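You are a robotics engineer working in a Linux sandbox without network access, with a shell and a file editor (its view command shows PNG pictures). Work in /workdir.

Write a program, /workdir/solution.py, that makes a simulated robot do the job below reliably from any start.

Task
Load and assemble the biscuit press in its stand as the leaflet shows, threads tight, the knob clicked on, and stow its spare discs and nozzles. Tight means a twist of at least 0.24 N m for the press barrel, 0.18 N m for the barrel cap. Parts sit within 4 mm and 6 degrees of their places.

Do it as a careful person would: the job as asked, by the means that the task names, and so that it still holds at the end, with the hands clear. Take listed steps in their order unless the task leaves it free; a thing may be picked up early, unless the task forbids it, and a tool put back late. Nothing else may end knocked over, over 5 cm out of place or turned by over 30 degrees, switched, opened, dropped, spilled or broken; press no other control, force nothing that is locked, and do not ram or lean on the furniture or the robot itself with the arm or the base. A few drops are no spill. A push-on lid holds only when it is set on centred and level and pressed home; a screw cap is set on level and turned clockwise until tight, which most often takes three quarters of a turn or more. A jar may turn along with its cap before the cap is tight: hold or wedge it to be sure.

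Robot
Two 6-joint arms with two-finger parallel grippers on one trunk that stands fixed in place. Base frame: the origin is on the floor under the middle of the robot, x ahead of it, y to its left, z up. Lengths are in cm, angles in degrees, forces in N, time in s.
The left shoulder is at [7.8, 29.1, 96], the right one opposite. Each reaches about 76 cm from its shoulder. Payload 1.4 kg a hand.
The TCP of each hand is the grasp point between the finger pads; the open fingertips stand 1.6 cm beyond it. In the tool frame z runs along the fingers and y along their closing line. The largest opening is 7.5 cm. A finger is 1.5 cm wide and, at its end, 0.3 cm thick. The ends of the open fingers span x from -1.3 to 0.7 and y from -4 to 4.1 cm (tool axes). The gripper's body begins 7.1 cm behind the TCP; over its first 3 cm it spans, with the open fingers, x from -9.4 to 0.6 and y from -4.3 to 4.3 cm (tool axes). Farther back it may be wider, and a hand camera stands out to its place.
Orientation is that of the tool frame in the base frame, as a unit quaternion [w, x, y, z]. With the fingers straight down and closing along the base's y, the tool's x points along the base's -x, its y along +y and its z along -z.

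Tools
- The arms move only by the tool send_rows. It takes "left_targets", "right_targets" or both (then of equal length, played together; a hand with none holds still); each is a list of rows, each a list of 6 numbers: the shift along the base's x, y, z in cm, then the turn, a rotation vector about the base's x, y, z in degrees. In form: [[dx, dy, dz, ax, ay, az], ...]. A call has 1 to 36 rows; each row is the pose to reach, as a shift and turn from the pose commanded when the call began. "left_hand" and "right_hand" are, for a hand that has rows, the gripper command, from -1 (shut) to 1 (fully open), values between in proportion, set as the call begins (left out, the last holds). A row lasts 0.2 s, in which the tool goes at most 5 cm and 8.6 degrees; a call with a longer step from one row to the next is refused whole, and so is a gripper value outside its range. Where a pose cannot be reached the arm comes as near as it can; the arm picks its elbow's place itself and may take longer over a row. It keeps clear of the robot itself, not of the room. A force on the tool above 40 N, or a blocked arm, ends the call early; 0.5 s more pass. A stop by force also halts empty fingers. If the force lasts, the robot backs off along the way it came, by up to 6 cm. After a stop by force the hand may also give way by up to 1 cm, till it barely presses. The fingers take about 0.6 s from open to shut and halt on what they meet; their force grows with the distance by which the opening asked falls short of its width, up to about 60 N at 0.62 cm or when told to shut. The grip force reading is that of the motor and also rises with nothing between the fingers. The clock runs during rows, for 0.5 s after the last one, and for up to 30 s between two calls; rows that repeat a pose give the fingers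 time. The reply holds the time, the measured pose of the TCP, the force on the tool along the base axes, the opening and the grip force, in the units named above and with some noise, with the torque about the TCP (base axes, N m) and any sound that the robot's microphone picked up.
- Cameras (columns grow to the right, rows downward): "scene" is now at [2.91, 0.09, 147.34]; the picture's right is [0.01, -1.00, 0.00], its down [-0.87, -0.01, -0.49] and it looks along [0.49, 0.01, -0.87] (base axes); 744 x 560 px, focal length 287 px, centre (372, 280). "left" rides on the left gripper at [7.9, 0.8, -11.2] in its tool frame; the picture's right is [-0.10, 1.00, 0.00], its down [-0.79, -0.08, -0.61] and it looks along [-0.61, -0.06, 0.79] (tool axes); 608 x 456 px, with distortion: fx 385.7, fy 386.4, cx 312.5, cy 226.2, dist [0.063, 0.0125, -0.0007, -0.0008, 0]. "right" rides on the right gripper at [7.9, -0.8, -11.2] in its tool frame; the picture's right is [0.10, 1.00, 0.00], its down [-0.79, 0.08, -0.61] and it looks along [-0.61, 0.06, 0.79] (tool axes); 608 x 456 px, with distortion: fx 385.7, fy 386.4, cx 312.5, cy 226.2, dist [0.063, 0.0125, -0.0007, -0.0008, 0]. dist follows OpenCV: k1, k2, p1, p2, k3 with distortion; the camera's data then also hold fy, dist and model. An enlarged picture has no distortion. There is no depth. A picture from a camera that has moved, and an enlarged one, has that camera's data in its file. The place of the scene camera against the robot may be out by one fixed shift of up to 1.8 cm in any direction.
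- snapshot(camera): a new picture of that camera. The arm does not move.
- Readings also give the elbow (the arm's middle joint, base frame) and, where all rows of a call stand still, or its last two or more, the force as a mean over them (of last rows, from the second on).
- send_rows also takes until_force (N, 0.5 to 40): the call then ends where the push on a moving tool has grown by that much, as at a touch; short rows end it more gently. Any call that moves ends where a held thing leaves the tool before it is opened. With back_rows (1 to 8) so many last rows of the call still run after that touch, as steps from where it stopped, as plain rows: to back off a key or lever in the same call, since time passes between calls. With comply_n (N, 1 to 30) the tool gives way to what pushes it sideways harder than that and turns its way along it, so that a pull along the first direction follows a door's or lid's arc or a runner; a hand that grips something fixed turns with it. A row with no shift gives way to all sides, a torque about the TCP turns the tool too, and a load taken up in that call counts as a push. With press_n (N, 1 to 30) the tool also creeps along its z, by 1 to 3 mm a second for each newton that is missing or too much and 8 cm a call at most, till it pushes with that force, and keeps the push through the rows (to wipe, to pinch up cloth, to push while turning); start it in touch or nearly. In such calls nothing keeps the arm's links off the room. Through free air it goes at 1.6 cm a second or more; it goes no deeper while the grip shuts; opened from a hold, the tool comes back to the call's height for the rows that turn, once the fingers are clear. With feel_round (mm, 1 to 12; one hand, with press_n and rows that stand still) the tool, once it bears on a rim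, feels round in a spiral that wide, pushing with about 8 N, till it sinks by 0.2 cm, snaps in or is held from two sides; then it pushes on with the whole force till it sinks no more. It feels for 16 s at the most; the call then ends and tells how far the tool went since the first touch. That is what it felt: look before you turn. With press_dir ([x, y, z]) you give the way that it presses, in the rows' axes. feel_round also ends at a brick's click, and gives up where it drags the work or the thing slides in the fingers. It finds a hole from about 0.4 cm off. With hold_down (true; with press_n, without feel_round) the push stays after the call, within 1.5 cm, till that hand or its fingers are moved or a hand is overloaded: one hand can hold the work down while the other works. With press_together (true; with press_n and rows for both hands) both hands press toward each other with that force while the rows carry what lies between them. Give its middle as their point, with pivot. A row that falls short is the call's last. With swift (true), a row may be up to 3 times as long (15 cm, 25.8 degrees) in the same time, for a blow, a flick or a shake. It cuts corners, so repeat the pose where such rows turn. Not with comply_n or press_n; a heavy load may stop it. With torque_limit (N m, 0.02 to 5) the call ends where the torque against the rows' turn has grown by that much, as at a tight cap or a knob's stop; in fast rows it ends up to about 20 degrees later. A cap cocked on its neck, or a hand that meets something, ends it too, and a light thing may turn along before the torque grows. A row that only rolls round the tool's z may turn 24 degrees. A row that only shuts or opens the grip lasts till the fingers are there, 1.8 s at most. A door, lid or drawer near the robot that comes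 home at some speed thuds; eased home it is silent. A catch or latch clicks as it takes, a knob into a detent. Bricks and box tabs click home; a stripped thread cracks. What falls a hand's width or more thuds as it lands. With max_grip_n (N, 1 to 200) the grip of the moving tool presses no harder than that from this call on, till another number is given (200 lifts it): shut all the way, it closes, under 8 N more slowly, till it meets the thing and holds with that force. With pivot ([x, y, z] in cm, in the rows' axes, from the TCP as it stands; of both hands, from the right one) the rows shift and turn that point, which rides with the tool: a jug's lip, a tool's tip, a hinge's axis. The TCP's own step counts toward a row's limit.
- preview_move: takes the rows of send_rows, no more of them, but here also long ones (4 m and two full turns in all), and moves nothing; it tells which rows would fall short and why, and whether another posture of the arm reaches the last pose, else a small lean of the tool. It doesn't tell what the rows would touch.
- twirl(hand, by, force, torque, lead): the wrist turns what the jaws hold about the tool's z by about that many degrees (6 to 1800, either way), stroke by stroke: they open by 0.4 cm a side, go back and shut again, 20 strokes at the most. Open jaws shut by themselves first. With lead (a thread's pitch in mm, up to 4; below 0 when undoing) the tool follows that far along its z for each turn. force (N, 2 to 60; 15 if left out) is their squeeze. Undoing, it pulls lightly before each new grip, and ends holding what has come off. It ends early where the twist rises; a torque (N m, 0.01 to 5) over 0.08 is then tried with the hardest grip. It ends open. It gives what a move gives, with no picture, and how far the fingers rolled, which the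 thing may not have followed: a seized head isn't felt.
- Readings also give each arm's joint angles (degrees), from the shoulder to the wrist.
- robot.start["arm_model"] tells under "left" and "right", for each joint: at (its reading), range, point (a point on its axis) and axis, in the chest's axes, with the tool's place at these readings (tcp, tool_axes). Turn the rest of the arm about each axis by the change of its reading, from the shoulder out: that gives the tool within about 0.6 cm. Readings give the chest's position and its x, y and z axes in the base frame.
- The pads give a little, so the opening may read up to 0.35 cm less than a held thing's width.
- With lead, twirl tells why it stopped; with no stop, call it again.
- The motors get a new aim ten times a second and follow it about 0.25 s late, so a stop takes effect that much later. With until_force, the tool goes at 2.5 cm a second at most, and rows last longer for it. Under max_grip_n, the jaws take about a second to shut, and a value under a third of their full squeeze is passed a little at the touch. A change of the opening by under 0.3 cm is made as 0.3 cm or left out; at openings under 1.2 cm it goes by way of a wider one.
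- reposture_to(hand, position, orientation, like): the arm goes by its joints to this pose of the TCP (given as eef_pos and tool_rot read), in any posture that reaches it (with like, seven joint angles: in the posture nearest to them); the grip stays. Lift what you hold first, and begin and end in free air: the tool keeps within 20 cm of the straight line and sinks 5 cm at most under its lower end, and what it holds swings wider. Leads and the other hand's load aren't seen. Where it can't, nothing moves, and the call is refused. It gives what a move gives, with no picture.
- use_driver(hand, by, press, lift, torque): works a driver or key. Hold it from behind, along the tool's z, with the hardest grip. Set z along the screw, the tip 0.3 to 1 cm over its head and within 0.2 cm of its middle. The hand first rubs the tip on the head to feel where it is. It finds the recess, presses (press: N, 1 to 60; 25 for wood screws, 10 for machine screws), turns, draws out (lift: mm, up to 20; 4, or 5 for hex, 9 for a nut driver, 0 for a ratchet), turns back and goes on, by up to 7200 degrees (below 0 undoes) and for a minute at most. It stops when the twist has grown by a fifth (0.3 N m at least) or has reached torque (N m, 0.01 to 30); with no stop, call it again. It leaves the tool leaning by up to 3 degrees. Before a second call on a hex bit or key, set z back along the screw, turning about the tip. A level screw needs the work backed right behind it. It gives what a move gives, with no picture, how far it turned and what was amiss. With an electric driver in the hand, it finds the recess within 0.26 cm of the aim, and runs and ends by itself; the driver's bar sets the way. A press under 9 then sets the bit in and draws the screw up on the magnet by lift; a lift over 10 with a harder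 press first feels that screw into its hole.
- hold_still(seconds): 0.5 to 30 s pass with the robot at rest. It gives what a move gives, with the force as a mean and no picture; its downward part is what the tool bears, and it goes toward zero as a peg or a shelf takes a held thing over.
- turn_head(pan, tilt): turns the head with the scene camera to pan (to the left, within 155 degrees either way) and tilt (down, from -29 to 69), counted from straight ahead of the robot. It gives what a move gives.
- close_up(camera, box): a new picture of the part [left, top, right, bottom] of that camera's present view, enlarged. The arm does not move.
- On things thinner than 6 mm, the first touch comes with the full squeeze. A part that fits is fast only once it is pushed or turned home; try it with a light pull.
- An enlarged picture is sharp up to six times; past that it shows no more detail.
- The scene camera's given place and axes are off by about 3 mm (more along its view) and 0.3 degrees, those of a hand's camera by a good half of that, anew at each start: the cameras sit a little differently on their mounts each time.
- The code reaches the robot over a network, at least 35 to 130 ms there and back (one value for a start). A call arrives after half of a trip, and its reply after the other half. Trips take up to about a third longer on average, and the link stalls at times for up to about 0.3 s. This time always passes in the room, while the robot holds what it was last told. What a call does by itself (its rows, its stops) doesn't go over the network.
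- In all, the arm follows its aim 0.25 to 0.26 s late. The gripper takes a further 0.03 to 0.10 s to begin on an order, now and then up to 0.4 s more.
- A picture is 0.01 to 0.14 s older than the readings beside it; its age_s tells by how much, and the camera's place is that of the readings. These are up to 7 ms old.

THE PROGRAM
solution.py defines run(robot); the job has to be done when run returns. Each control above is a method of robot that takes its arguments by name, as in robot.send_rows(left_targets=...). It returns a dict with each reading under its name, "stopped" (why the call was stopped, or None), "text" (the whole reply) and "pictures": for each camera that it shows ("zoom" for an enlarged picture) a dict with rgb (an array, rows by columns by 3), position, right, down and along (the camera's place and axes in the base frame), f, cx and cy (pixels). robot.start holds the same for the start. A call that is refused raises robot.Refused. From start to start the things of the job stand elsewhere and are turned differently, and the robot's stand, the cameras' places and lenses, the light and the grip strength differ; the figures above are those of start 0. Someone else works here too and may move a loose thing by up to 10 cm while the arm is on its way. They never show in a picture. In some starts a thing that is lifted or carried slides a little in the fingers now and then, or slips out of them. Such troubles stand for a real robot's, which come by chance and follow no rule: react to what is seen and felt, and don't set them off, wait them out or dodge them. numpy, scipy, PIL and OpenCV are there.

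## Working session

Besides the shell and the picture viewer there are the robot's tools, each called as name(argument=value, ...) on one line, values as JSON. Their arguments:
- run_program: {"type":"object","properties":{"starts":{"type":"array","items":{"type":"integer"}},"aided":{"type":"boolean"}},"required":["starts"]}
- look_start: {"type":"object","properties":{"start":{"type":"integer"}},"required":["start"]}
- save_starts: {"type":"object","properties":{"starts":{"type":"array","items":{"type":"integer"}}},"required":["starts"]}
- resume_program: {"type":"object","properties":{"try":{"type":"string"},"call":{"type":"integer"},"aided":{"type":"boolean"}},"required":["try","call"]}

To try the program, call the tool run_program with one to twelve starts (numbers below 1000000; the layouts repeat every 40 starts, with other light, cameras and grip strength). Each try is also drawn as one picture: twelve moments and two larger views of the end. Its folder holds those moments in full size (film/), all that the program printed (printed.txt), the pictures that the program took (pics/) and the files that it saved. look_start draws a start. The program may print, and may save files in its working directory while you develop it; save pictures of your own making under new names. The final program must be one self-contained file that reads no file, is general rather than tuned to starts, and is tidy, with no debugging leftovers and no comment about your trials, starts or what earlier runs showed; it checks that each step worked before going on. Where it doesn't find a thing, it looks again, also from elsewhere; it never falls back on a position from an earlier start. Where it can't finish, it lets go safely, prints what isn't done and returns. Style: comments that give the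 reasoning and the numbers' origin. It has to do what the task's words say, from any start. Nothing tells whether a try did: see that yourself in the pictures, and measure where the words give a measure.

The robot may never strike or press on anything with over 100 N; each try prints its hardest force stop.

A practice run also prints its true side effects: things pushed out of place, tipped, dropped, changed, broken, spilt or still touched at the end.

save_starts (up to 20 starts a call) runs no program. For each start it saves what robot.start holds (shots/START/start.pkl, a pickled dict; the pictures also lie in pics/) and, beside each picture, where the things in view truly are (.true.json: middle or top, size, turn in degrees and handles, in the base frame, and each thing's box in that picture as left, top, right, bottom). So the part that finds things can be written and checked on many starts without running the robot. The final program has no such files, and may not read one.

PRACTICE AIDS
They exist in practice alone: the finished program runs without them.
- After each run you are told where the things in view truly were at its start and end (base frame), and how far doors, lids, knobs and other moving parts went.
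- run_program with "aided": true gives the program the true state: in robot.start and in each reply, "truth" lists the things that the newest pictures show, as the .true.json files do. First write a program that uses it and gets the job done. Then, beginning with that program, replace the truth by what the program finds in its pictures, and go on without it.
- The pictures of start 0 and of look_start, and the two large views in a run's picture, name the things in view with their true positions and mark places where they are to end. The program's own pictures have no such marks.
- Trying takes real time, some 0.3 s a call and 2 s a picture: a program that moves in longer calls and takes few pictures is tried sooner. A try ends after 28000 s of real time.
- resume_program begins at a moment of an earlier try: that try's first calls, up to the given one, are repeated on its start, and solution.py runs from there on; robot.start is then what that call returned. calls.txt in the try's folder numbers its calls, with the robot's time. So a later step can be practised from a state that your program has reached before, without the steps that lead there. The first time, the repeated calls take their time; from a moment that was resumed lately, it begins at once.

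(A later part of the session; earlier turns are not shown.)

```bash
cd /workdir; cat dev/exp16.py; cat dev/exp18.py; tail -n 8 runs/03[012]_start1/printed.txt | cut -c1-250; cat runs/037_start1/printed.txt | cut -c1-200; for r in runs/049_* runs/05[02]_*; do c=$(grep -A400 "DONE barrel" $r/dbg.txt | grep "fingers 0 ->" | head -1); n=$(echo $c | sed 's/\[\([0-9]*\)\].*/\1/'); [ -n "$n" ] && echo "$r $c dt $(awk -v n=$n '$1==n-1{a=$2} $1==n{print $2-a}' $r/calls.txt)"; done
```

```text
def run(robot):
    w=W[0]=Job(robot)
    try: w.survey()
    except Failure as e: dbg('FAIL',e)
    save(w,'survey')
    near=[p for p in w.parts.values() if p.name in('dough','first nozzle','second nozzle') and (p.pose is None or p.middle[0]<19.5)]
    if not near: return
    for a in w.arms: w.calibrate(a)
    save(w,'cal')
    p=near[0]
    try:
        if p.pose is None: w.find(p); save(w,'found')
        dbg(p.name,p.middle,[a.error for a in w.arms])
        grips,c,_=rim_grips(p,60); tools=((p.pose@likenesses(p)[:36:2])[:,None]@grips[c==0]).reshape(-1,4,4)
        arm=w.arms[1]; w.go(arm,arm.solve(pose((30,-15,92),about(2,0)@DOWN))); q=arm.solve(tools); out=[]
        for T,qq in zip(tools,q):
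            if np.isnan(qq).any() or np.minimum(qq-LOWEST,HIGHEST-qq).min()<2: continue
            g=w.room.clearance(arm,qq[None],hand_balls(4),[])[0]
            if g<-9: continue
            start=arm.chain(arm.aim)[2]; rows=[step_between(start,t).tolist() for t in arm.chain(np.linspace(arm.aim,qq,9)[1:])[2]]
            r=robot.preview_move(right_targets=rows); out.append((qq,g,r['text']))
        pickle.dump(out,open('prev.pkl','wb'))
        JV[0]=True
        _pl=Arm.play
        def pl(self,*a,**k):
            r=_pl(self,*a,**k); dbg('   T',[l for l in r['text'].split('\n') if not l.startswith(('left_','right_','chest','head','t:'))],self.read('contact_force')); return r
        Arm.play=pl
        w.take([s for s in STEPS if s.name==p.name][0],p)
    except Exception: dbg(traceback.format_exc())
def run(robot):
    w=Job(robot); w.room.table=40.0; arm=w.arms[0]; w.arms[1].follow(np.linspace(w.arms[1].joints,PARKED,4)[1:])
    def prev(tag,qs):
        Q=np.vstack([np.linspace(arm.aim,qs[0],9)[1:-1],qs]); start=arm.chain(arm.aim)[2]
        try: print(tag,robot.preview_move(left_targets=[step_between(start,t).tolist() for t in arm.chain(Q)[2]])['text'][:420])
        except Exception as e: print(tag,e)
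    prev('dough',np.array([[56.67,25,100,58,80.66,55.63],[56.67,30.72,104.37,51.37,80.66,55.63],[57.11,33.32,106.84,46.24,80.63,56.07],[57.56,36.35,108.76,41.24,80.6,56.52]]))
    prev('barrel',np.array([[-10.58,45,109.98,70,25.01,36.75],[-10.58,54.47,109.98,67.51,25.01,36.75],[-10.58,57.76,108.84,65.37,25.01,36.75],[-10.58,59.32,108.22,64.43,25.01,36.75],[-10.58,62,107.22,62.43,25.01,36.75]]))
==> runs/030_start1/printed.txt <==
barrel: the barrel is not where it was
barrel: the barrel is not where it was
barrel: the barrel is not where it was
barrel: the barrel is not where it was
barrel: the barrel is not where it was
Stopped because the barrel could not be put in place. Not done: barrel, dough, plunger, cap, knob, blue disc, yellow disc, first nozzle, second nozzle.

==> runs/031_start1/printed.txt <==
dough: the fingers did not close on the dough
dough: the left arm was stopped: stopped in row 7 (left hand): the held thing left the tool; the commanded pose is now the measured one
dough: the dough is nowhere to be seen
dough: the dough is nowhere to be seen
dough: the dough is nowhere to be seen
Stopped because the dough could not be put in place. Not done: dough, plunger, cap, knob, blue disc, yellow disc, first nozzle, second nozzle.

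==> runs/032_start1/printed.txt <==
dough: the fingers did not close on the dough
dough: the left arm was stopped: stopped in row 4 (left hand): the held thing left the tool; the commanded pose is now the measured one
dough: the left arm was stopped: stopped in row 4 (left hand): the held thing left the tool; the commanded pose is now the measured one
dough: the fingers did not close on the dough
dough: the fingers did not close on the dough
Stopped because the dough could not be put in place. Not done: dough, plunger, cap, knob, blue disc, yellow disc, first nozzle, second nozzle.
0 {'max_grip_n': 1} -> 3.28 1.1 None 643.8
0 {'max_grip_n': 4} -> 3.06 2.5 None 645.6
0 {'max_grip_n': 5} -> 3.06 2.6 None 646.7
0 {} -> 3.06 2.9 None 647.9
0.04 0.1 stopped in row 5 (left hand): the held thing left the tool; the commanded pose is now the measured one
Traceback (most recent call last):
  File "solution.py", line 9, in run
    r=robot.send_rows(left_targets=[[0,0,4*k,0,0,0] for k in (1,2,3,2,1,0)]+still*25); r=robot.snapshot(camera='left'); print(r['left_opening'],r['left_finger_force'],r['stopped'],r['left_eef_pos'],[t
                                                                                                                              ~^^^^^^^^^^^^^^^^
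KeyError: 'left_opening'
runs/049_start19 [212]   fingers 0 -> 2.9 3.9 dt 3.4
runs/049_start2 [230]   fingers 0 -> 2.86 5.1 dt 3.3
runs/049_start3 [266]   fingers 0 -> 3.01 2.9 dt 3.3
runs/049_start38 [327]   fingers 0 -> 3.04 2.6 dt 3.5
runs/049_start4 [239]   fingers 0 -> 3.06 2.3 dt 3.6
runs/049_start8 [203]   fingers 0 -> 2.83 5.4 dt 3.4
runs/050_start0 [242]   fingers 0 -> 2.77 7.1 dt 3.9
runs/050_start17 [246]   fingers 0 -> 2.89 4.3 dt 3.4
runs/050_start19 [242]   fingers 0 -> 2.9 4.4 dt 3.4
runs/050_start22 [309]   fingers 0 -> 3.0 3.1 dt 3.4
runs/050_start31 [240]   fingers 0 -> 2.92 4.5 dt 3.4
runs/050_start38 [324]   fingers 0 -> 2.79 6.4 dt 3.7
runs/052_start1 [366]   fingers 0 -> 2.92 4.3 dt 3.3
runs/052_start6 [332]   fingers 0 -> 2.29 20.3 dt 4.2
runs/052_start7 [317]   fingers 0 -> 3.07 2.9 dt 3.4
```

```bash
cd /workdir && wc -l src/* && cat src/a_geometry.py src/b_shapes.py
```

```text
    94 src/a_geometry.py
   111 src/b_shapes.py
   326 src/c_vision.py
   161 src/d_parts.py
   245 src/e_arm.py
   181 src/f_plan.py
   125 src/g_survey.py
   278 src/h_world.py
   213 src/i_handle.py
   425 src/j_job.py
  2159 total
from collections import Counter
from contextlib import suppress
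from itertools import chain, islice, product

import cv2
import numpy as np
from scipy.linalg import block_diag
from scipy.ndimage import distance_transform_edt
from scipy.spatial import ConvexHull
from scipy.spatial.distance import cdist
from scipy.spatial.transform import Rotation

# ---------------------------------------------------------------------------
# Geometry. Lengths are in cm and angles in degrees; a pose is a 4 x 4 matrix.
# ---------------------------------------------------------------------------

X, Y, Z = np.eye(3)
norm = np.linalg.norm


def unit(v):
    return v / (norm(v, axis=-1, keepdims=True) + 1e-12)


def rot(vector):
    return Rotation.from_rotvec(np.radians(vector)).as_matrix()


def rotvec(R):
    return np.degrees(Rotation.from_matrix(R[:3, :3]).as_rotvec())


def about(axis, degrees):
    """Rotations about the x, y or z axis (0, 1, 2) by an angle or an array of angles."""
    c, s = np.cos(np.radians(degrees)), np.sin(np.radians(degrees))
    i, j = (axis + 1) % 3, (axis + 2) % 3
    R = np.zeros((*np.shape(degrees), 3, 3))
    R[..., axis, axis], R[..., i, i], R[..., j, j], R[..., j, i], R[..., i, j] = 1, c, c, s, -s
    return R


def pose(p=(0, 0, 0), R=np.eye(3)):
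    T = np.zeros((*np.broadcast_shapes(np.shape(p)[:-1], R.shape[:-2]), 4, 4))
    T[..., :3, :3], T[..., :3, 3], T[..., 3, 3] = R, p, 1
    return T


def upright(p, yaw=0.0):
    return pose(p, about(2, yaw))


def inv(T):
    return pose(-T[:3, :3].T @ T[:3, 3], T[:3, :3].T)


def apply(T, points):
    points = np.asarray(points, float)
    return points @ np.swapaxes(T[..., :3, :3], -1, -2) + (T[..., None, :3, 3] if T.ndim > 2 else T[:3, 3])


def nudged(T, step):
    """T shifted by step[:3] and turned about its own origin by the rotation vector step[3:]."""
    return pose(T[..., :3, 3] + step[:3], rot(step[3:]) @ T[..., :3, :3])


def step_between(A, B):
    """The step that nudges pose A into pose B."""
    return np.r_[B[:3, 3] - A[:3, 3], rotvec(B[:3, :3] @ A[:3, :3].T)]


def lifted(T, height):
    return pose(Z * height) @ T


def heading(v):
    return np.degrees(np.arctan2(v[1], v[0]))


def angle(a, b):
    return np.degrees(np.arccos(np.clip(unit(a) @ unit(b), -1, 1)))


def angle_from_down(directions):
    return np.degrees(np.arccos(np.clip(-directions[..., 2], -1, 1)))


def swing(a, b):
    """The least rotation that takes direction a to direction b."""
    return rot(unit(np.cross(a, b)) * angle(a, b))


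def wrap(degrees, period=360.0):
    return (degrees + period / 2) % period - period / 2


# ---------------------------------------------------------------------------
# Shapes. A part is a list of solids; a solid is a convex body, perhaps with a
# convex bore through it, and knows the edges that a camera can see of it.
# ---------------------------------------------------------------------------


class Solid:
    def __init__(self, material, planes, corners, bore=None):
        self.material, self.planes, self.corners, self.bore = material, planes, corners, bore
        self.middle = corners.mean(0)
        self.radius = norm(corners - self.middle, axis=1).max()
        self.lines, self.circles, self.flanks = [], [], []

    def hit(self, origin, rays):
        """Distance along each ray to this solid (inf for a miss) and the face's normal there."""
        enter, leave, face, _ = ray_span(self.planes, origin, rays)
        normal = self.planes[face, :3]
        if self.bore is not None:
            bore_in, bore_out, _, wall = ray_span(self.bore, origin, rays)
            inside = (bore_in < enter) & (enter < bore_out)
            enter = np.where(inside, bore_out, enter)
            normal = np.where(inside[:, None], -self.bore[wall, :3], normal)
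        return np.where((enter < leave) & (enter > 0), enter, np.inf), normal


def ray_span(planes, origin, rays):
    """Where rays enter and leave the convex body {x: n.x <= d}, and through which planes."""
    slope = rays @ planes[:, :3].T + 1e-12
    reach = (planes[:, 3] - planes[:, :3] @ origin) / slope
    enter, leave = np.where(slope < 0, reach, -1e9), np.where(slope > 0, reach, 1e9)
    return enter.max(1), leave.min(1), enter.argmax(1), leave.argmin(1)


def block(material, centre, size):
    centre, half = np.array(centre, float), np.array(size) / 2
    signs = np.array([(i, j, k) for i in (-1, 1) for j in (-1, 1) for k in (-1, 1)])
    planes = np.array([[*(s * a), s * a @ centre + a @ half] for a in np.eye(3) for s in (-1, 1)])
    solid = Solid(material, planes, centre + signs * half)
    solid.lines = [(solid.corners[i], solid.corners[j]) for i in range(8) for j in range(i)
                   if np.abs(signs[i] - signs[j]).sum() == 2]
    return solid


def ring_points(radius, z, count, at=(0, 0), phase=0.0):
    a = np.radians(phase + np.arange(count) * 360 / count)
    return np.c_[at[0] + radius * np.cos(a), at[1] + radius * np.sin(a), np.full(count, float(z))]


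def turned(material, z0, z1, r0, r1=None, bore=0.0, at=(0, 0), sides=0, bore_sides=0, edges="bft"):
    """A cylinder or cone about z or, with sides, a prism with r0 from its axis to a flat.
    edges names those worth fitting: b(ottom), f(lank), t(op)."""
    r1 = r0 if r1 is None else r1

    def walls(flats, low, high, scale):
        """Round walls are 24-sided ones that lie just within the solid, so they hide none of its edges."""
        scale = 1 if flats else scale
        n = ring_points(1, scale * (low - high) / (z1 - z0), flats or 24)
        return np.c_[n, scale * low + n[:, :2] @ at + n[:, 2] * z0] / norm(n[0])

    def corners(count, radius, z):
        return ring_points(radius / np.cos(np.pi / count), z, count, at, 180 / count)

    count = sides or 24
    planes = np.vstack([walls(sides, r0, r1, 0.99), [[0, 0, 1, z1], [0, 0, -1, -z0]]])
    solid = Solid(material, planes, np.vstack([corners(count, r0, z0), corners(count, r1, z1)]),
                  walls(bore_sides, bore, bore, 1) if bore else None)
    for key, z, outer in (("b", z0, r0), ("t", z1, r1)):
        for radius, flats in ((outer, sides), (bore, bore_sides)):
            if key in edges and flats and radius:
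                points = corners(flats, radius, z)
                solid.lines += list(zip(points, np.roll(points, 1, 0)))
            elif key in edges and radius:
                solid.circles.append((np.array([*at, z]), radius))
    if "f" in edges and sides:
        solid.lines += list(zip(corners(sides, r0, z0), corners(sides, r1, z1)))
    elif "f" in edges:
        solid.flanks.append((np.array([*at, z0]), r0, z1 - z0, r1))
    return solid


def hull(material, points):
    points = np.array(points, float)
    equations = np.unique(ConvexHull(points).equations.round(6), axis=0)
    return Solid(material, equations * [1, 1, 1, -1], points)


def edge_samples(solids, eye, spacing):
    """Points along all edges and outlines as seen from eye (in the part's frame), their tangents,
    and whether each lies on a smooth flank."""
    points, tangents, smooth = [], [], []
    for solid in solids:
        lines = [(a, b, False) for a, b in solid.lines]
        for foot, r0, height, r1 in solid.flanks:
            to_eye = eye - foot
            cosine = (r0 + (r1 - r0) * to_eye[2] / height) / norm(to_eye[:2])
            for side in (-1, 1) if abs(cosine) < 1 else ():
                out = rot(Z * (heading(to_eye) + side * np.degrees(np.arccos(cosine)))) @ X
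                lines.append((foot + r0 * out, foot + r1 * out + height * Z, True))
        for a, b, flank in lines:
            count = int(norm(b - a) / spacing + 0.5)
            points.append(a + np.outer((np.arange(count) + 0.5) / max(count, 1), b - a))
            tangents.append(np.tile(unit(b - a), (count, 1)))
            smooth += [flank] * count
        for centre, radius in solid.circles:
            out = ring_points(1, 0, max(8, int(2 * np.pi * radius / spacing)))
            points.append(centre + radius * out)
            tangents.append(np.cross(Z, out))
            smooth += [False] * len(out)
    return np.vstack(points), np.vstack(tangents), np.array(smooth)
```

```bash
cd /workdir && cat src/c_vision.py src/d_parts.py
```

```text
# ---------------------------------------------------------------------------
# Vision. A part's model is projected into a picture and moved until its edges
# lie on edges of the picture that have the right colours on both sides.
# ---------------------------------------------------------------------------

# Hue as (log R/G, log B/G) less that of the table top, which takes out the light's and the
# camera's cast; then the spread toward grey, where glare and shade move it, and across that.
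GREY = (0.11, 0.03)
HUES = {
    "table": ((0.0, 0.0), 0.05, 0.05),
    "wood": ((0.32, -0.32), 0.145, 0.06),
    "grey": ((0.09, 0.04), 0.07, 0.06),
    "white": ((0.12, 0.01), 0.06, 0.06),
    "glass": ((0.08, 0.04), 0.07, 0.05),
    "steel": ((0.02, 0.0), 0.13, 0.10),
    "teal": ((-0.78, 0.06), 0.33, 0.09),
    "red": ((1.05, -0.1), 0.38, 0.18),
    "dough": ((0.23, -0.5), 0.15, 0.065),
    "veiled": ((0.195, -0.33), 0.14, 0.035),        # dough, bare or behind the barrel's wall
    "yellow": ((0.27, -1.15), 0.35, 0.12),
    "blue": ((-0.26, 0.48), 0.24, 0.11),
}


def camera_pose(shot):
    axes = np.array([shot["right"], shot["down"], shot["along"]]).T
    return pose(shot["position"], Rotation.from_matrix(axes).as_matrix())


class Picture:
    def __init__(self, shot, table_hue=None, shrink=1):
        self.shot, self.pose = shot, camera_pose(shot)
        self.focal = np.array([shot["f"], shot.get("fy", shot["f"])]) / shrink
        self.centre = np.array([shot["cx"], shot["cy"]]) / shrink - 0.5     # pixel indices count from its middle
        self.dist = np.array(shot.get("dist", np.zeros(5)), float)
        rgb = cv2.resize(np.asarray(shot["rgb"], np.float32), None, fx=1 / shrink, fy=1 / shrink, interpolation=cv2.INTER_AREA)
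        self.rgb = cv2.GaussianBlur(rgb, (0, 0), 0.8)
        self.size = np.array(self.rgb.shape[1::-1])
        logs = np.log(self.rgb + 6)
        hue = logs[..., [0, 2]] - logs[..., [1]]
        self.table_hue, table_light = self.balance(hue, logs[..., 1], table_hue)
        self.hue, self.light = hue - self.table_hue, logs[..., 1] - table_light
        self.maps, self.shrunk = {}, {1: self}

    @staticmethod
    def balance(hue, light, guess):
        """Hue and brightness of the table top: the pale green nearest to the guess, or the greenest one."""
        bright = light[::4, ::4] > np.percentile(light[::4, ::4], 90) - 0.8
        hue, light = hue[::4, ::4][bright], light[::4, ::4][bright]
        if guess is None:
            counts, edges, _ = np.histogram2d(*hue.T, bins=64, range=[(-0.32, 0.32)] * 2)
            counts = cv2.GaussianBlur(counts, (0, 0), 1.5)
            modes = np.argwhere((counts == cv2.dilate(counts, np.ones((5, 5)))) & (counts > 0.06 * counts.max()))
            guess = edges[modes[np.argmin(modes @ (2, 1))]] + 0.005
        for _ in range(4):
            weight = np.exp(-0.5 * ((hue - guess) ** 2).sum(1) / 0.025 ** 2) + 1e-9
            guess = weight @ hue / weight.sum()
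        return guess.astype(np.float32), float(weight @ light / weight.sum())

    def coarse(self, body):
        """This picture shrunk until the body is some 50 pixels across, for searching."""
        radius = np.ptp(body.corners, axis=0).max() / 2 * self.focal[0] / norm(body.pose[:3, 3] - self.pose[:3, 3])
        shrink = 4 if radius > 110 else 2 if radius > 45 else 1
        if shrink not in self.shrunk:
            self.shrunk[shrink] = Picture(self.shot, self.table_hue, shrink)
        self.shrunk[shrink].pose = self.pose
        return self.shrunk[shrink]

    def likeness(self, material):
        """How well each pixel's colour suits a material, from 0 to 1."""
        if material not in self.maps:
            if material == "black":
                like = np.clip((-0.3 - self.light) / 0.3, 0, 1) * (norm(self.hue - (0.17, 0.07), axis=2) < 0.3)
            elif material == "mirror":      # polished steel takes on any colour that is near it
                like = 0.6 + 0.4 * self.likeness("steel")
            elif material == "plastic":     # white, or dark grey in the hand's shadow
                like = np.maximum(self.likeness("white"), 0.6 * np.clip((-0.45 - self.light) / 0.3, 0, 1) * (norm(self.hue - GREY, axis=2) < 0.25))
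            elif material == "hollow":      # the inside of a nozzle is dark, unless light comes in from below
                like = 0.7 + 0.3 * self.likeness("black")
            elif material == "thread":      # white ridges on clear plastic: lighter than all that is near them
                lighter = cv2.GaussianBlur(self.light, (0, 0), 1) - cv2.GaussianBlur(self.light, (0, 0), 9)
                like = np.clip(lighter / 0.1, 0, 1) * (norm(self.hue - HUES["white"][0], axis=2) < 0.15)
            else:
                mean, along, across = HUES[material]
                a = unit(np.subtract(mean, GREY))
                off = (self.hue - np.float32(mean)) @ np.float32([a / along, [a[1] / across, -a[0] / across]]).T
                like = np.exp(-(off ** 2).sum(2) ** 2 / 16)
                if norm(mean) < 0.2:        # as neutral as the black fingers, but far brighter
                    like *= np.clip((self.light + (1.3 if material == "steel" else 0.9)) / 0.3, 0, 1)
                else:                       # deep shade has no hue to go by
                    like = np.maximum(like, 0.5 * np.clip((-1.1 - self.light) / 0.4, 0, 1))
                if material == "white":
                    like *= np.clip(0.7 + self.light * 1.2, 0.7, 1)
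            self.maps[material] = like.astype(np.float32)
        return self.maps[material]

    def project(self, points):
        """Pixels of points given in the camera's frame."""
        x, y = (points[..., :2] / np.maximum(points[..., 2:], 0.5)).T
        k1, k2, p1, p2, k3 = self.dist
        r2 = np.minimum(x * x + y * y, 2)
        scale = 1 + r2 * (k1 + r2 * (k2 + r2 * k3))
        return np.array([x * scale + 2 * p1 * x * y + p2 * (r2 + 2 * x * x),
                         y * scale + 2 * p2 * x * y + p1 * (r2 + 2 * y * y)]).T * self.focal + self.centre

    def pixel(self, points):
        return self.project(apply(inv(self.pose), points))

    def rays(self, pixels):
        """Unit rays through pixels, in the camera's frame."""
        flat = (np.array(pixels, float).reshape(-1, 1, 2) - self.centre) / self.focal
        flat = cv2.undistortPoints(flat, np.eye(3), self.dist)[:, 0]
        return unit(np.c_[flat, np.ones(len(flat))])

    def at_height(self, pixels, z):
        rays = self.rays(pixels) @ self.pose[:3, :3].T
        return self.pose[:3, 3] + rays * (z - self.pose[2, 3]) / np.minimum(rays[:, 2:], -0.05)


def sample(image, pixels):
    pixels = np.ascontiguousarray(pixels, np.float32)
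    return cv2.remap(image, pixels, None, cv2.INTER_LINEAR, borderMode=cv2.BORDER_REPLICATE)


def spread(shift, turn):
    """A pose's covariance from standard deviations of its shift (cm) and turn (degrees)."""
    return np.diag(np.r_[np.ones(3) * shift, np.ones(3) * turn] ** 2)


EXACT = spread(1e-3, 1e-3)


class Body:
    """A shape at a pose. A held one rides with the camera, so the camera's error does not move it."""

    def __init__(self, solids, T, held=False):
        self.solids, self.pose, self.held = solids, T, held
        self.corners = np.vstack([solid.corners for solid in solids])


def cast(placed, rays):
    """For rays from the camera and (solids, pose in the camera's frame) pairs:
    the distance, the pair's index, the material and the normal of the nearest hit."""
    depth, owner = np.full(len(rays), np.inf), np.full(len(rays), -1)
    material, normal = np.full(len(rays), "", "U8"), np.zeros((len(rays), 3))
    for index, (solids, T) in enumerate(placed):
        eye, local = inv(T)[:3, 3], rays @ T[:3, :3]
        for solid in solids:
            to_middle = solid.middle - eye
            near = np.flatnonzero(to_middle @ to_middle - (local @ to_middle) ** 2 < solid.radius ** 2)
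            if len(near):
                distance, facing = solid.hit(eye, local[near])
                wins = distance < depth[near]
                near = near[wins]
                depth[near], owner[near], material[near] = distance[wins], index, solid.material
                normal[near] = facing[wins] @ T[:3, :3].T
    return depth, owner, material, normal


class Outline:
    """The visible edge points of the first placed body, with the material on either side of each."""

    def __init__(self, picture, placed, most=600):
        solids, T = placed[0]
        spacing = max(4 * norm(T[:3, 3]) / picture.focal[0], 0.12)
        points, tangents, smooth = edge_samples(solids, inv(T)[:3, 3], spacing)
        points, tangents = apply(T, points), tangents @ T[:3, :3].T
        pixels = picture.project(points)
        keep = (points[:, 2] > 3) & (pixels > 5).all(1) & (pixels < picture.size - 6).all(1)
        self.framed = keep.mean()
        points, tangents, smooth, pixels = points[keep], tangents[keep], smooth[keep], pixels[keep]
        across = unit(np.cross(points, tangents))
        normals = unit(picture.project(points + 0.01 * across) - pixels)
        along = unit(picture.project(points + 0.01 * tangents) - pixels)
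        normals = unit(normals - along * (normals * along).sum(1, keepdims=True))

        # One ray to each point tells whether it is in sight; one to either side what borders on it.
        reach, offset = norm(points, axis=1), 1.6 / picture.focal[0]
        rays = unit(np.vstack([unit(points) + side * offset * across for side in (-1, 1, 0)]))
        depth, owner, material, facing = (a.reshape(3, len(points), *a.shape[1:]) for a in cast(placed, rays))
        in_sight = depth[2] > reach - 0.08
        covered = (depth[:2] < reach - np.where(owner[:2] == 0, np.where(smooth, 2.0, 0.8), 0.15)).any(0)
        own = (owner[:2] == 0) & (depth[:2] < reach + 0.8)
        crease = ((facing[0] * facing[1]).sum(1) < 0.7) | ~own.all(0) | (material[0] != material[1])
        keep = np.flatnonzero(in_sight & ~covered & own.any(0) & crease)
        self.length = len(keep) * spacing
        keep = keep[np.linspace(0, len(keep) - 1, min(most, len(keep))).astype(int)]
        self.points, self.pixels, self.normals, self.material = points[keep], pixels[keep], normals[keep], material[:2, keep]
        # A mere change of shading is a weaker clue than a change of colour.
        self.weight = np.where(self.material[0] == self.material[1], 0.4, 1.0)

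    def colour_match(self, picture, pixels):
        """How well the colours beside the given places (points x trials x 2) suit each edge point."""
        match = np.ones(pixels.shape[:2], np.float32)
        for first, second in set(zip(*self.material)):
            rows = (self.material[0] == first) & (self.material[1] == second)
            for side, this, other in ((-1, first, second), (1, second, first)):
                beside = pixels[rows] + 2.2 * side * self.normals[rows, None]
                if this and (this, other) != ("glass", "thread"):
                    match[rows] *= 0.15 + 0.85 * sample(picture.likeness(this), beside)
                elif other not in ("mirror", "hollow", "glass"):
                    match[rows] *= 1 - 0.7 * sample(picture.likeness(other), beside)
        return match

    def contrast(self, picture, pixels):
        """Strength of the picture's edge across the outline at the given places; 1 is a faint edge."""
        n = self.normals[:, None]
        t = n[..., ::-1] * (1, -1)
        step = sum(sample(picture.rgb, pixels + 0.7 * n + k * t) - sample(picture.rgb, pixels - 0.7 * n + k * t)
                   for k in (-1.5, 0, 1.5))
        return norm(step, axis=2) / (0.1 * sample(picture.rgb, pixels).mean(2) + 5)

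    def candidates(self, picture, window):
        """Up to three edges of the picture along each point's normal: their offsets and merits."""
        offsets = np.arange(-window, window + 0.1, 0.5)
        pixels = self.pixels[:, None] + offsets[:, None] * self.normals[:, None]
        strength = self.contrast(picture, pixels)
        before, here, after = strength[:, :-2], strength[:, 1:-1], strength[:, 2:]
        merit = ((here > before) & (here >= after)) * here ** 2 / (1 + here ** 2) * self.colour_match(picture, pixels[:, 1:-1])
        exact = offsets[1:-1] + 0.25 * (before - after) / np.minimum(before - 2 * here + after, -1e-6)
        best = np.argsort(-merit, axis=1)[:, :3]
        return np.take_along_axis(exact, best, 1), np.take_along_axis(merit, best, 1)

    def best_shift(self, picture, radius):
        """The shift of the whole outline (pixels) at which it suits the picture best, and how well."""
        shift = np.zeros(2)
        for span, pitch in ((radius, max(2.5, radius / 20)), (2, 1.0)):
            grid = np.arange(-span, span + 0.1, pitch)
            shifts = shift + np.stack(np.meshgrid(grid, grid), -1).reshape(-1, 2)
            pixels = self.pixels[:, None] + shifts
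            strength = self.contrast(picture, pixels) ** 2
            merit = self.weight @ (strength / (1 + strength) * self.colour_match(picture, pixels))
            shift = shifts[np.argmax(merit)]
        return shift, merit.max() / self.weight.sum()


class Fit:
    """The most likely poses of a body and of the camera, given a picture and how sure both were before.
    score: the share of the body's visible outline that the picture bears out; evenness: how the outline's worse half
    compares with that; seen: the outline's length in cm; framed: the share of the body that lies within the picture."""

    def __init__(self, picture, body, covariance, others, camera_covariance=EXACT):
        self.picture, self.body, self.others, self.start = picture, body, others, (picture.pose, body.pose)
        self.prior = self.information = np.linalg.inv(block_diag(camera_covariance, covariance))
        self.state, self.score, self.evenness, self.seen, self.framed = np.zeros(12), 0.0, 0.0, 0.0, 0.0

    @property
    def camera(self):
        return nudged(self.start[0], self.state[:6])

    @property
    def camera_covariance(self):
        return np.linalg.inv(self.information)[:6, :6]

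    @property
    def pose(self):
        return nudged(self.start[1], self.state[6:])

    def placed(self):
        views = inv(self.camera), inv(self.start[0])
        return [(b.solids, views[b.held] @ T) for b, T in [(self.body, self.pose)] + [(b, b.pose) for b in self.others]]

    def jacobian(self, picture, P, directions):
        """Pixels that each point moves along its direction for a unit change of the state."""
        R = self.camera[:3, :3]
        pull = picture.focal[0] / P[:, 2:] * np.c_[directions, -(directions * P[:, :2]).sum(1) / P[:, 2]]
        arms = P, P - apply(inv(self.camera), self.pose[:3, 3])
        camera, body = (np.c_[pull @ R.T, np.radians(np.cross(arm, pull) @ R.T)] for arm in arms)
        return np.c_[-camera, body]

    def slide(self, reach):
        """Slides the whole outline up to reach (cm) across the picture to where it suits best."""
        picture = self.picture.coarse(self.body)
        outline = Outline(picture, self.placed(), 110)
        if len(outline.points) >= 8:
            shift, self.score = outline.best_shift(picture, reach * picture.focal[0] / outline.points[:, 2].mean())
            J = np.array([self.jacobian(picture, outline.points, np.tile(d, (len(outline.points), 1))).mean(0) for d in np.eye(2)])
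            self.state += np.linalg.solve(self.prior + J.T @ J, J.T @ shift - self.prior @ self.state)
        return self

    def refine(self):
        coarse = self.picture.coarse(self.body)
        for picture, window, widths in ((coarse, 8, (4, 3, 2, 1.5)), (coarse, 4, (2, 1.5, 1)),
                                        (self.picture, 6, (3, 2, 1.5, 1)), (self.picture, 3, (1, 0.7, 0.7, 0.6))):
            outline = Outline(picture, self.placed())
            self.score, self.seen, self.framed = 0.0, outline.length, outline.framed
            if len(outline.points) < 8:
                break
            J, change = self.jacobian(picture, outline.points, outline.normals), np.zeros(12)
            offsets, merits = outline.candidates(picture, window)
            for width in widths:
                vote = merits * np.exp(-0.5 * ((offsets - (J @ change)[:, None]) / width) ** 2)
                share = vote / (vote.sum(1, keepdims=True) + 0.15)
                trust = share.sum(1) * outline.weight / max(width, 1.0) ** 2
                target = (share * offsets).sum(1) / (share.sum(1) + 1e-9)
                self.information = self.prior + J.T @ (J * trust[:, None])
                change = np.linalg.solve(self.information, J.T @ (trust * target) - self.prior @ self.state)
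            self.state += change
            support = (merits * (np.abs(offsets - (J @ change)[:, None]) < 1.3)).max(1)
            self.score = support @ outline.weight / outline.weight.sum()
            centred = outline.pixels - outline.pixels.mean(0)
            halves = np.array_split(np.argsort(centred @ np.linalg.svd(centred, full_matrices=False)[2][0]), 2)
            self.evenness = min(np.average(support[half], weights=outline.weight[half]) for half in halves) / (self.score + 1e-6)
        self.score *= np.sqrt(self.colour_share(0))
        return self

    def colour_share(self, index):
        """How well the colours suit the body within its outline (index 0), or bare table around it (index -1)."""
        placed = self.placed()
        pixels = self.picture.project(apply(placed[0][1], self.body.corners))
        margin = 0.2 * np.ptp(pixels, axis=0) * (index < 0)
        low, high = np.clip([pixels.min(0) - margin, pixels.max(0) + margin], 0, self.picture.size - 1)
        grid = np.stack(np.meshgrid(*np.linspace(low, high, 22).T), -1).reshape(-1, 2)
        _, owner, material, _ = cast(placed, self.picture.rays(grid))
        like = [sample(self.picture.likeness(m or "table"), grid[None, (owner == index) & (material == m)])[0]
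                for m in set(material[owner == index]) - {"glass", "thread"}]
        return np.concatenate(like + [np.full(12, 0.6)]).mean()     # a few pixels alone tell little


def track(picture, body, covariance, others, reach, camera_covariance=EXACT, if_moved=None):
    """Fits a body where it is thought to be and, in case it has moved, up to reach (cm) from there.
    The second fit can be caught by a shadow or a print, so it has to be clearly the better one to count."""
    near = Fit(picture, body, covariance, others, camera_covariance).refine()
    far = Fit(picture, body, covariance if if_moved is None else if_moved, others, camera_covariance).slide(reach).refine()
    return far if far.score > (1.4 if body.held else 1.15) * near.score + 0.01 else near

# ---------------------------------------------------------------------------
# The things of the job. Sizes are measured from enlarged camera pictures. A
# part's z axis points up as it sits in the press; its origin is at its foot.
# ---------------------------------------------------------------------------

BOARD = 2.2     # the stand's top face, above the table
SOCKET, SLOTS, PEGS = (-5.8, 0), ((2.5, 2.4), (2.5, -2.4)), ((8.3, 2.4), (8.3, -2.4))
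PEDESTAL, BLOCK_SLOTS = (-3.8, 0), ((3.5, 2.2), (3.5, -2.2))
DISC_RADIUS = 2.2


def slot_walls(x, y, floor):
    return [wall for side in (-1, 1) for wall in (
        block("wood", (x, y + side * 0.55, floor + 0.8), (5.4, 0.4, 1.6)),
        block("wood", (x + side * 2.465, y, floor + 0.8), (0.47, 0.7, 1.6)))]


def stand_solids():
    hexagon = dict(bore=2.87, at=SOCKET, sides=6, bore_sides=6)
    solids = [block("wood", (0, 0, BOARD - 0.9), (20.96, 9.5, 1.8)),
              turned("wood", BOARD, BOARD + 0.6, 3.52, edges="b", **hexagon),
              turned("grey", BOARD + 0.6, BOARD + 0.62, 3.52, edges="t", **hexagon)]
    for slot, peg in zip(SLOTS, PEGS):
        solids += slot_walls(*slot, BOARD) + [turned("wood", BOARD, BOARD + 0.8, 0.83, at=peg),
                                              turned("wood", BOARD + 0.8, BOARD + 1.17, 0.83, 0.55, at=peg, edges="ft")]
    return solids


def block_solids():
    return [block("wood", (0, 0, 0.6), (14, 8, 1.2)), turned("wood", 1.2, 2.2, 1.3, at=PEDESTAL, edges=""),
            *slot_walls(*BLOCK_SLOTS[0], 1.2), *slot_walls(*BLOCK_SLOTS[1], 1.2)]


def dough_solids(sides=0):
    return [turned("dough", *section, sides=sides, edges=edges)
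            for *section, edges in ((0, 1.2, 1.67, 1.75, "bf"), (1.2, 3.65, 1.75, "f"), (3.65, 4.85, 1.75, 1.67, "ft"))]


def squashed_dough(direction, width):
    """The dough between the pads: even the lightest grip flattens it by a fifth."""
    M, solids = np.eye(3) - (1 - width / 3.5) * np.outer(direction, direction), []
    for solid in dough_solids(24):
        solids.append(hull("dough", solid.corners @ M))
        solids[-1].lines = np.array(solid.lines) @ M
    return solids


def finger_solids(opening):
    """Both fingers and the gripper's body, in the tool frame. A finger is a tapering plate,
    given by z, front edge, back edge and thickness of five sections."""
    sections = ((1.6, 0.68, -0.69, 0.15), (-1.09, 0.57, -2.68, 0.74), (-2.56, 0.72, -3.56, 1.16),
                (-4.52, 0.7, -4.77, 2.01), (-6.2, 0.7, -6.5, 2.4))
    solids = [block("black", (-4.3, 0, -9), (10.4, 18, 5.8))]
    solids[0].lines = []
    for side in (-1, 1):
        corners = np.array([[(x, side * (opening / 2 + 0.04 + y), z) for x, y in ((front, thick), (back, 0), (front, 0), (back, 0.5 * thick))]
                            for z, front, back, thick in sections])
        for k in range(4):
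            solids.append(hull("black", corners[k:k + 2].reshape(-1, 3)))
            # The edges that stand out against the table as the hand's camera sees them.
            solids[-1].lines = [corners[k:k + 2, 0]] * (k < 3) + [corners[k:k + 2, 1]] * (k < 2) + [corners[0, 1:3]] * (k == 0)
    return solids


class Part(Body):
    """colour: the material to search for, and mark: its height on the part.
    grips: heights on the axis that the pads close on, the usual one first; reach: how far the fingertips go past that point.
    width: the opening there; squeeze: the grip force in N; give: how much less the opening may read.
    period: the turn about z after which the part looks the same (0 if it is round)."""

    def __init__(self, name, solids, colour, mark, grips=(0,), reach=0.0, width=0.0, squeeze=25, give=0.4, period=0, two_sided=False):
        super().__init__(solids, None)
        self.name, self.colour, self.mark, self.period, self.two_sided = name, colour, mark, period, two_sided
        self.grips, self.grip, self.reach, self.width, self.squeeze, self.give = grips, grips[0], reach, width, squeeze, give
        self.height, self.radius = self.corners[:, 2].max(), norm(self.corners[:, :2], axis=1).max()
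        self.laid_out = pose()      # how it lies on the table at the start
        self.carrier = None         # what it lies on, if that is not the table
        self.seat = None            # its pose in the stand's frame, once it is in place
        self.not_at = []            # places where a close look did not find it
        self.leads = []             # places where it may have fallen, still to be looked at
        self.done = False           # whether its step of the leaflet is finished

    @property
    def middle(self):
        return apply(self.pose, Z * self.height / 2)

    @property
    def tilt(self):
        return angle(self.pose[:3, 2], Z)


def make_parts():
    def disc(colour):
        return Part(f"{colour} disc", [turned(colour, 0, 0.4, DISC_RADIUS - 0.02)], colour, 0.4, [0.2], 0.2, 4.4, two_sided=True)

    def nozzle(name):
        return Part(name, [turned("mirror", 0, 1.29, 1.25), turned("mirror", 1.29, 3.8, 1.25, 0.54, bore=0.44, edges="ft"),
                           turned("hollow", 3.7, 3.78, 0.44, edges="")], "steel", 2.6, [0.9], 0.55, 2.5)

    parts = [
        Part("stand", stand_solids(), "wood", BOARD, period=360),
        Part("drying block", block_solids(), "wood", 1.2, period=360),
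        Part("saucer", [turned("white", 0, 1.1, 2.8, 4.2, bore=2.6, edges="t")], "white", 0.8),
        Part("ring", [turned("teal", 0, 0.4, 2.8, bore=1.8, sides=6), turned("teal", 0.4, 1.6, 2.8, bore=2.3, sides=6)],
             "teal", 1.2, [1.3, 0.8, 0.3], 0.35, 5.6, period=60),
        Part("cap", [turned("teal", 0, 1.5, 2.7, bore=0.48)], "teal", 1.2, [0.9, 0.4], 0.6, 5.4),
        Part("barrel", [turned("glass", 0.01, 10, 2.2, bore=2.0, edges="f"), turned("teal", 1.3, 2.0, 2.23, bore=2.15, edges="bt"),
                        *(turned("thread", *ends, 2.28, bore=2.16, edges="bt") for ends in ((0, 0.57), (9.5, 9.95)))],
             "teal", 1.65, [8.6, 5, 1.5], 1.0, 4.4),
        # Soft food keeps a dent from about 7 N on, and a light grip comes out 2 to 3 N harder than asked.
        Part("dough", dough_solids(), "dough", 3.5, [3.3], 0.8, 3.5, squeeze=3, give=1.0, two_sided=True),
        Part("plunger", [turned("plastic", 0, 0.67, 1.9), turned("mirror", 0.67, 9.07, 0.4, edges="ft"),
                         turned("mirror", 9.07, 9.2, 0.4, 0.28, edges="t")], "white", 0.6, [8, 5.5, 3.5], 1.2, 0.8),
        Part("knob", [turned("plastic", 0, 1.57, 1.08, 1.14, edges="bf"), turned("plastic", 1.57, 2.52, 1.8),
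                      turned("plastic", 2.52, 2.72, 1.8, 1.6, edges="ft"), turned("plastic", 2.72, 2.9, 1.6, 1.35, edges="t")],
             "white", 2.5, [2.1, 1.7], 0.8, 3.6),
        disc("red"), disc("blue"), disc("yellow"), nozzle("first nozzle"), nozzle("second nozzle")]
    parts = {part.name: part for part in parts}
    parts["barrel"].laid_out, parts["dough"].laid_out = resting_poses(parts["barrel"])[1], pose(0.4 * Z)
    for name in ("saucer", "red disc", "blue disc", "yellow disc"):     # found by way of the dough and the drying block
        parts[name].laid_out = None
        parts["dough" if name == "saucer" else name].carrier = parts["saucer" if name == "saucer" else "drying block"]
    return parts


def on_edge(x, y, floor):
    """A disc standing in a slot that runs along x."""
    return pose((x, y + 0.2, floor + DISC_RADIUS), about(0, 90))


def resting_poses(part):
    """The ways a round part can lie on a flat top at the origin: one for each long edge of its profile."""
    radii = part.corners[:, 0] if part.period else norm(part.corners[:, :2], axis=1)
    profile = np.c_[np.r_[radii, -radii], np.tile(part.corners[:, 2], 2)].round(3)
    outline, poses = ConvexHull(profile), []
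    lengths = norm(np.diff(profile[outline.simplices], axis=1)[:, 0], axis=1)
    for length, (out, up, offset) in sorted(zip(lengths, outline.equations), key=lambda edge: -edge[0]):
        if out > -1e-6 and length > 0.9 and not (part.two_sided and up > 0.99):
            R = about(1, np.degrees(np.arctan2(out, -up)))
            if all(angle(R[:, 2], T[:3, 2]) > 8 for T in poses):
                poses.append(pose((-R[0, 2] * part.mark, 0, -offset), R))
    return sorted(poses, key=lambda T: -T[2, 2])


def leaning_poses(part):
    """Poses at every tilt, with the lowest point on a flat top at the origin."""
    turns = (about(1, np.arange(20, 91 if part.two_sided else 161, 20))[:, None] @ about(2, np.arange(0, part.period or 1, 30))).reshape(-1, 3, 3)
    return [pose((-R[0, 2] * part.mark, 0, -(part.corners @ R[2]).min()), R) for R in turns]


def come_to_rest(part, T, table):
    """A measured pose, made exact if it is close to one in which the part rests on the table."""
    for rest in resting_poses(part):
        for sign in (1, -1) if part.two_sided else (1,):
            axis = about(2, heading(T[:3, 2])) @ (abs(rest[0, 2]), 0, sign * rest[2, 2])
            exact = pose(swing(T[:3, 2], axis) @ (-T[:3, 2] * part.height / 2) + apply(T, Z * part.height / 2), swing(T[:3, 2], axis) @ T[:3, :3])
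            gap = apply(exact, part.corners)[:, 2].min() - table
            if angle(T[:3, 2], axis) < 7 and abs(gap) < 0.45:
                return lifted(exact, -gap)
    return T
```

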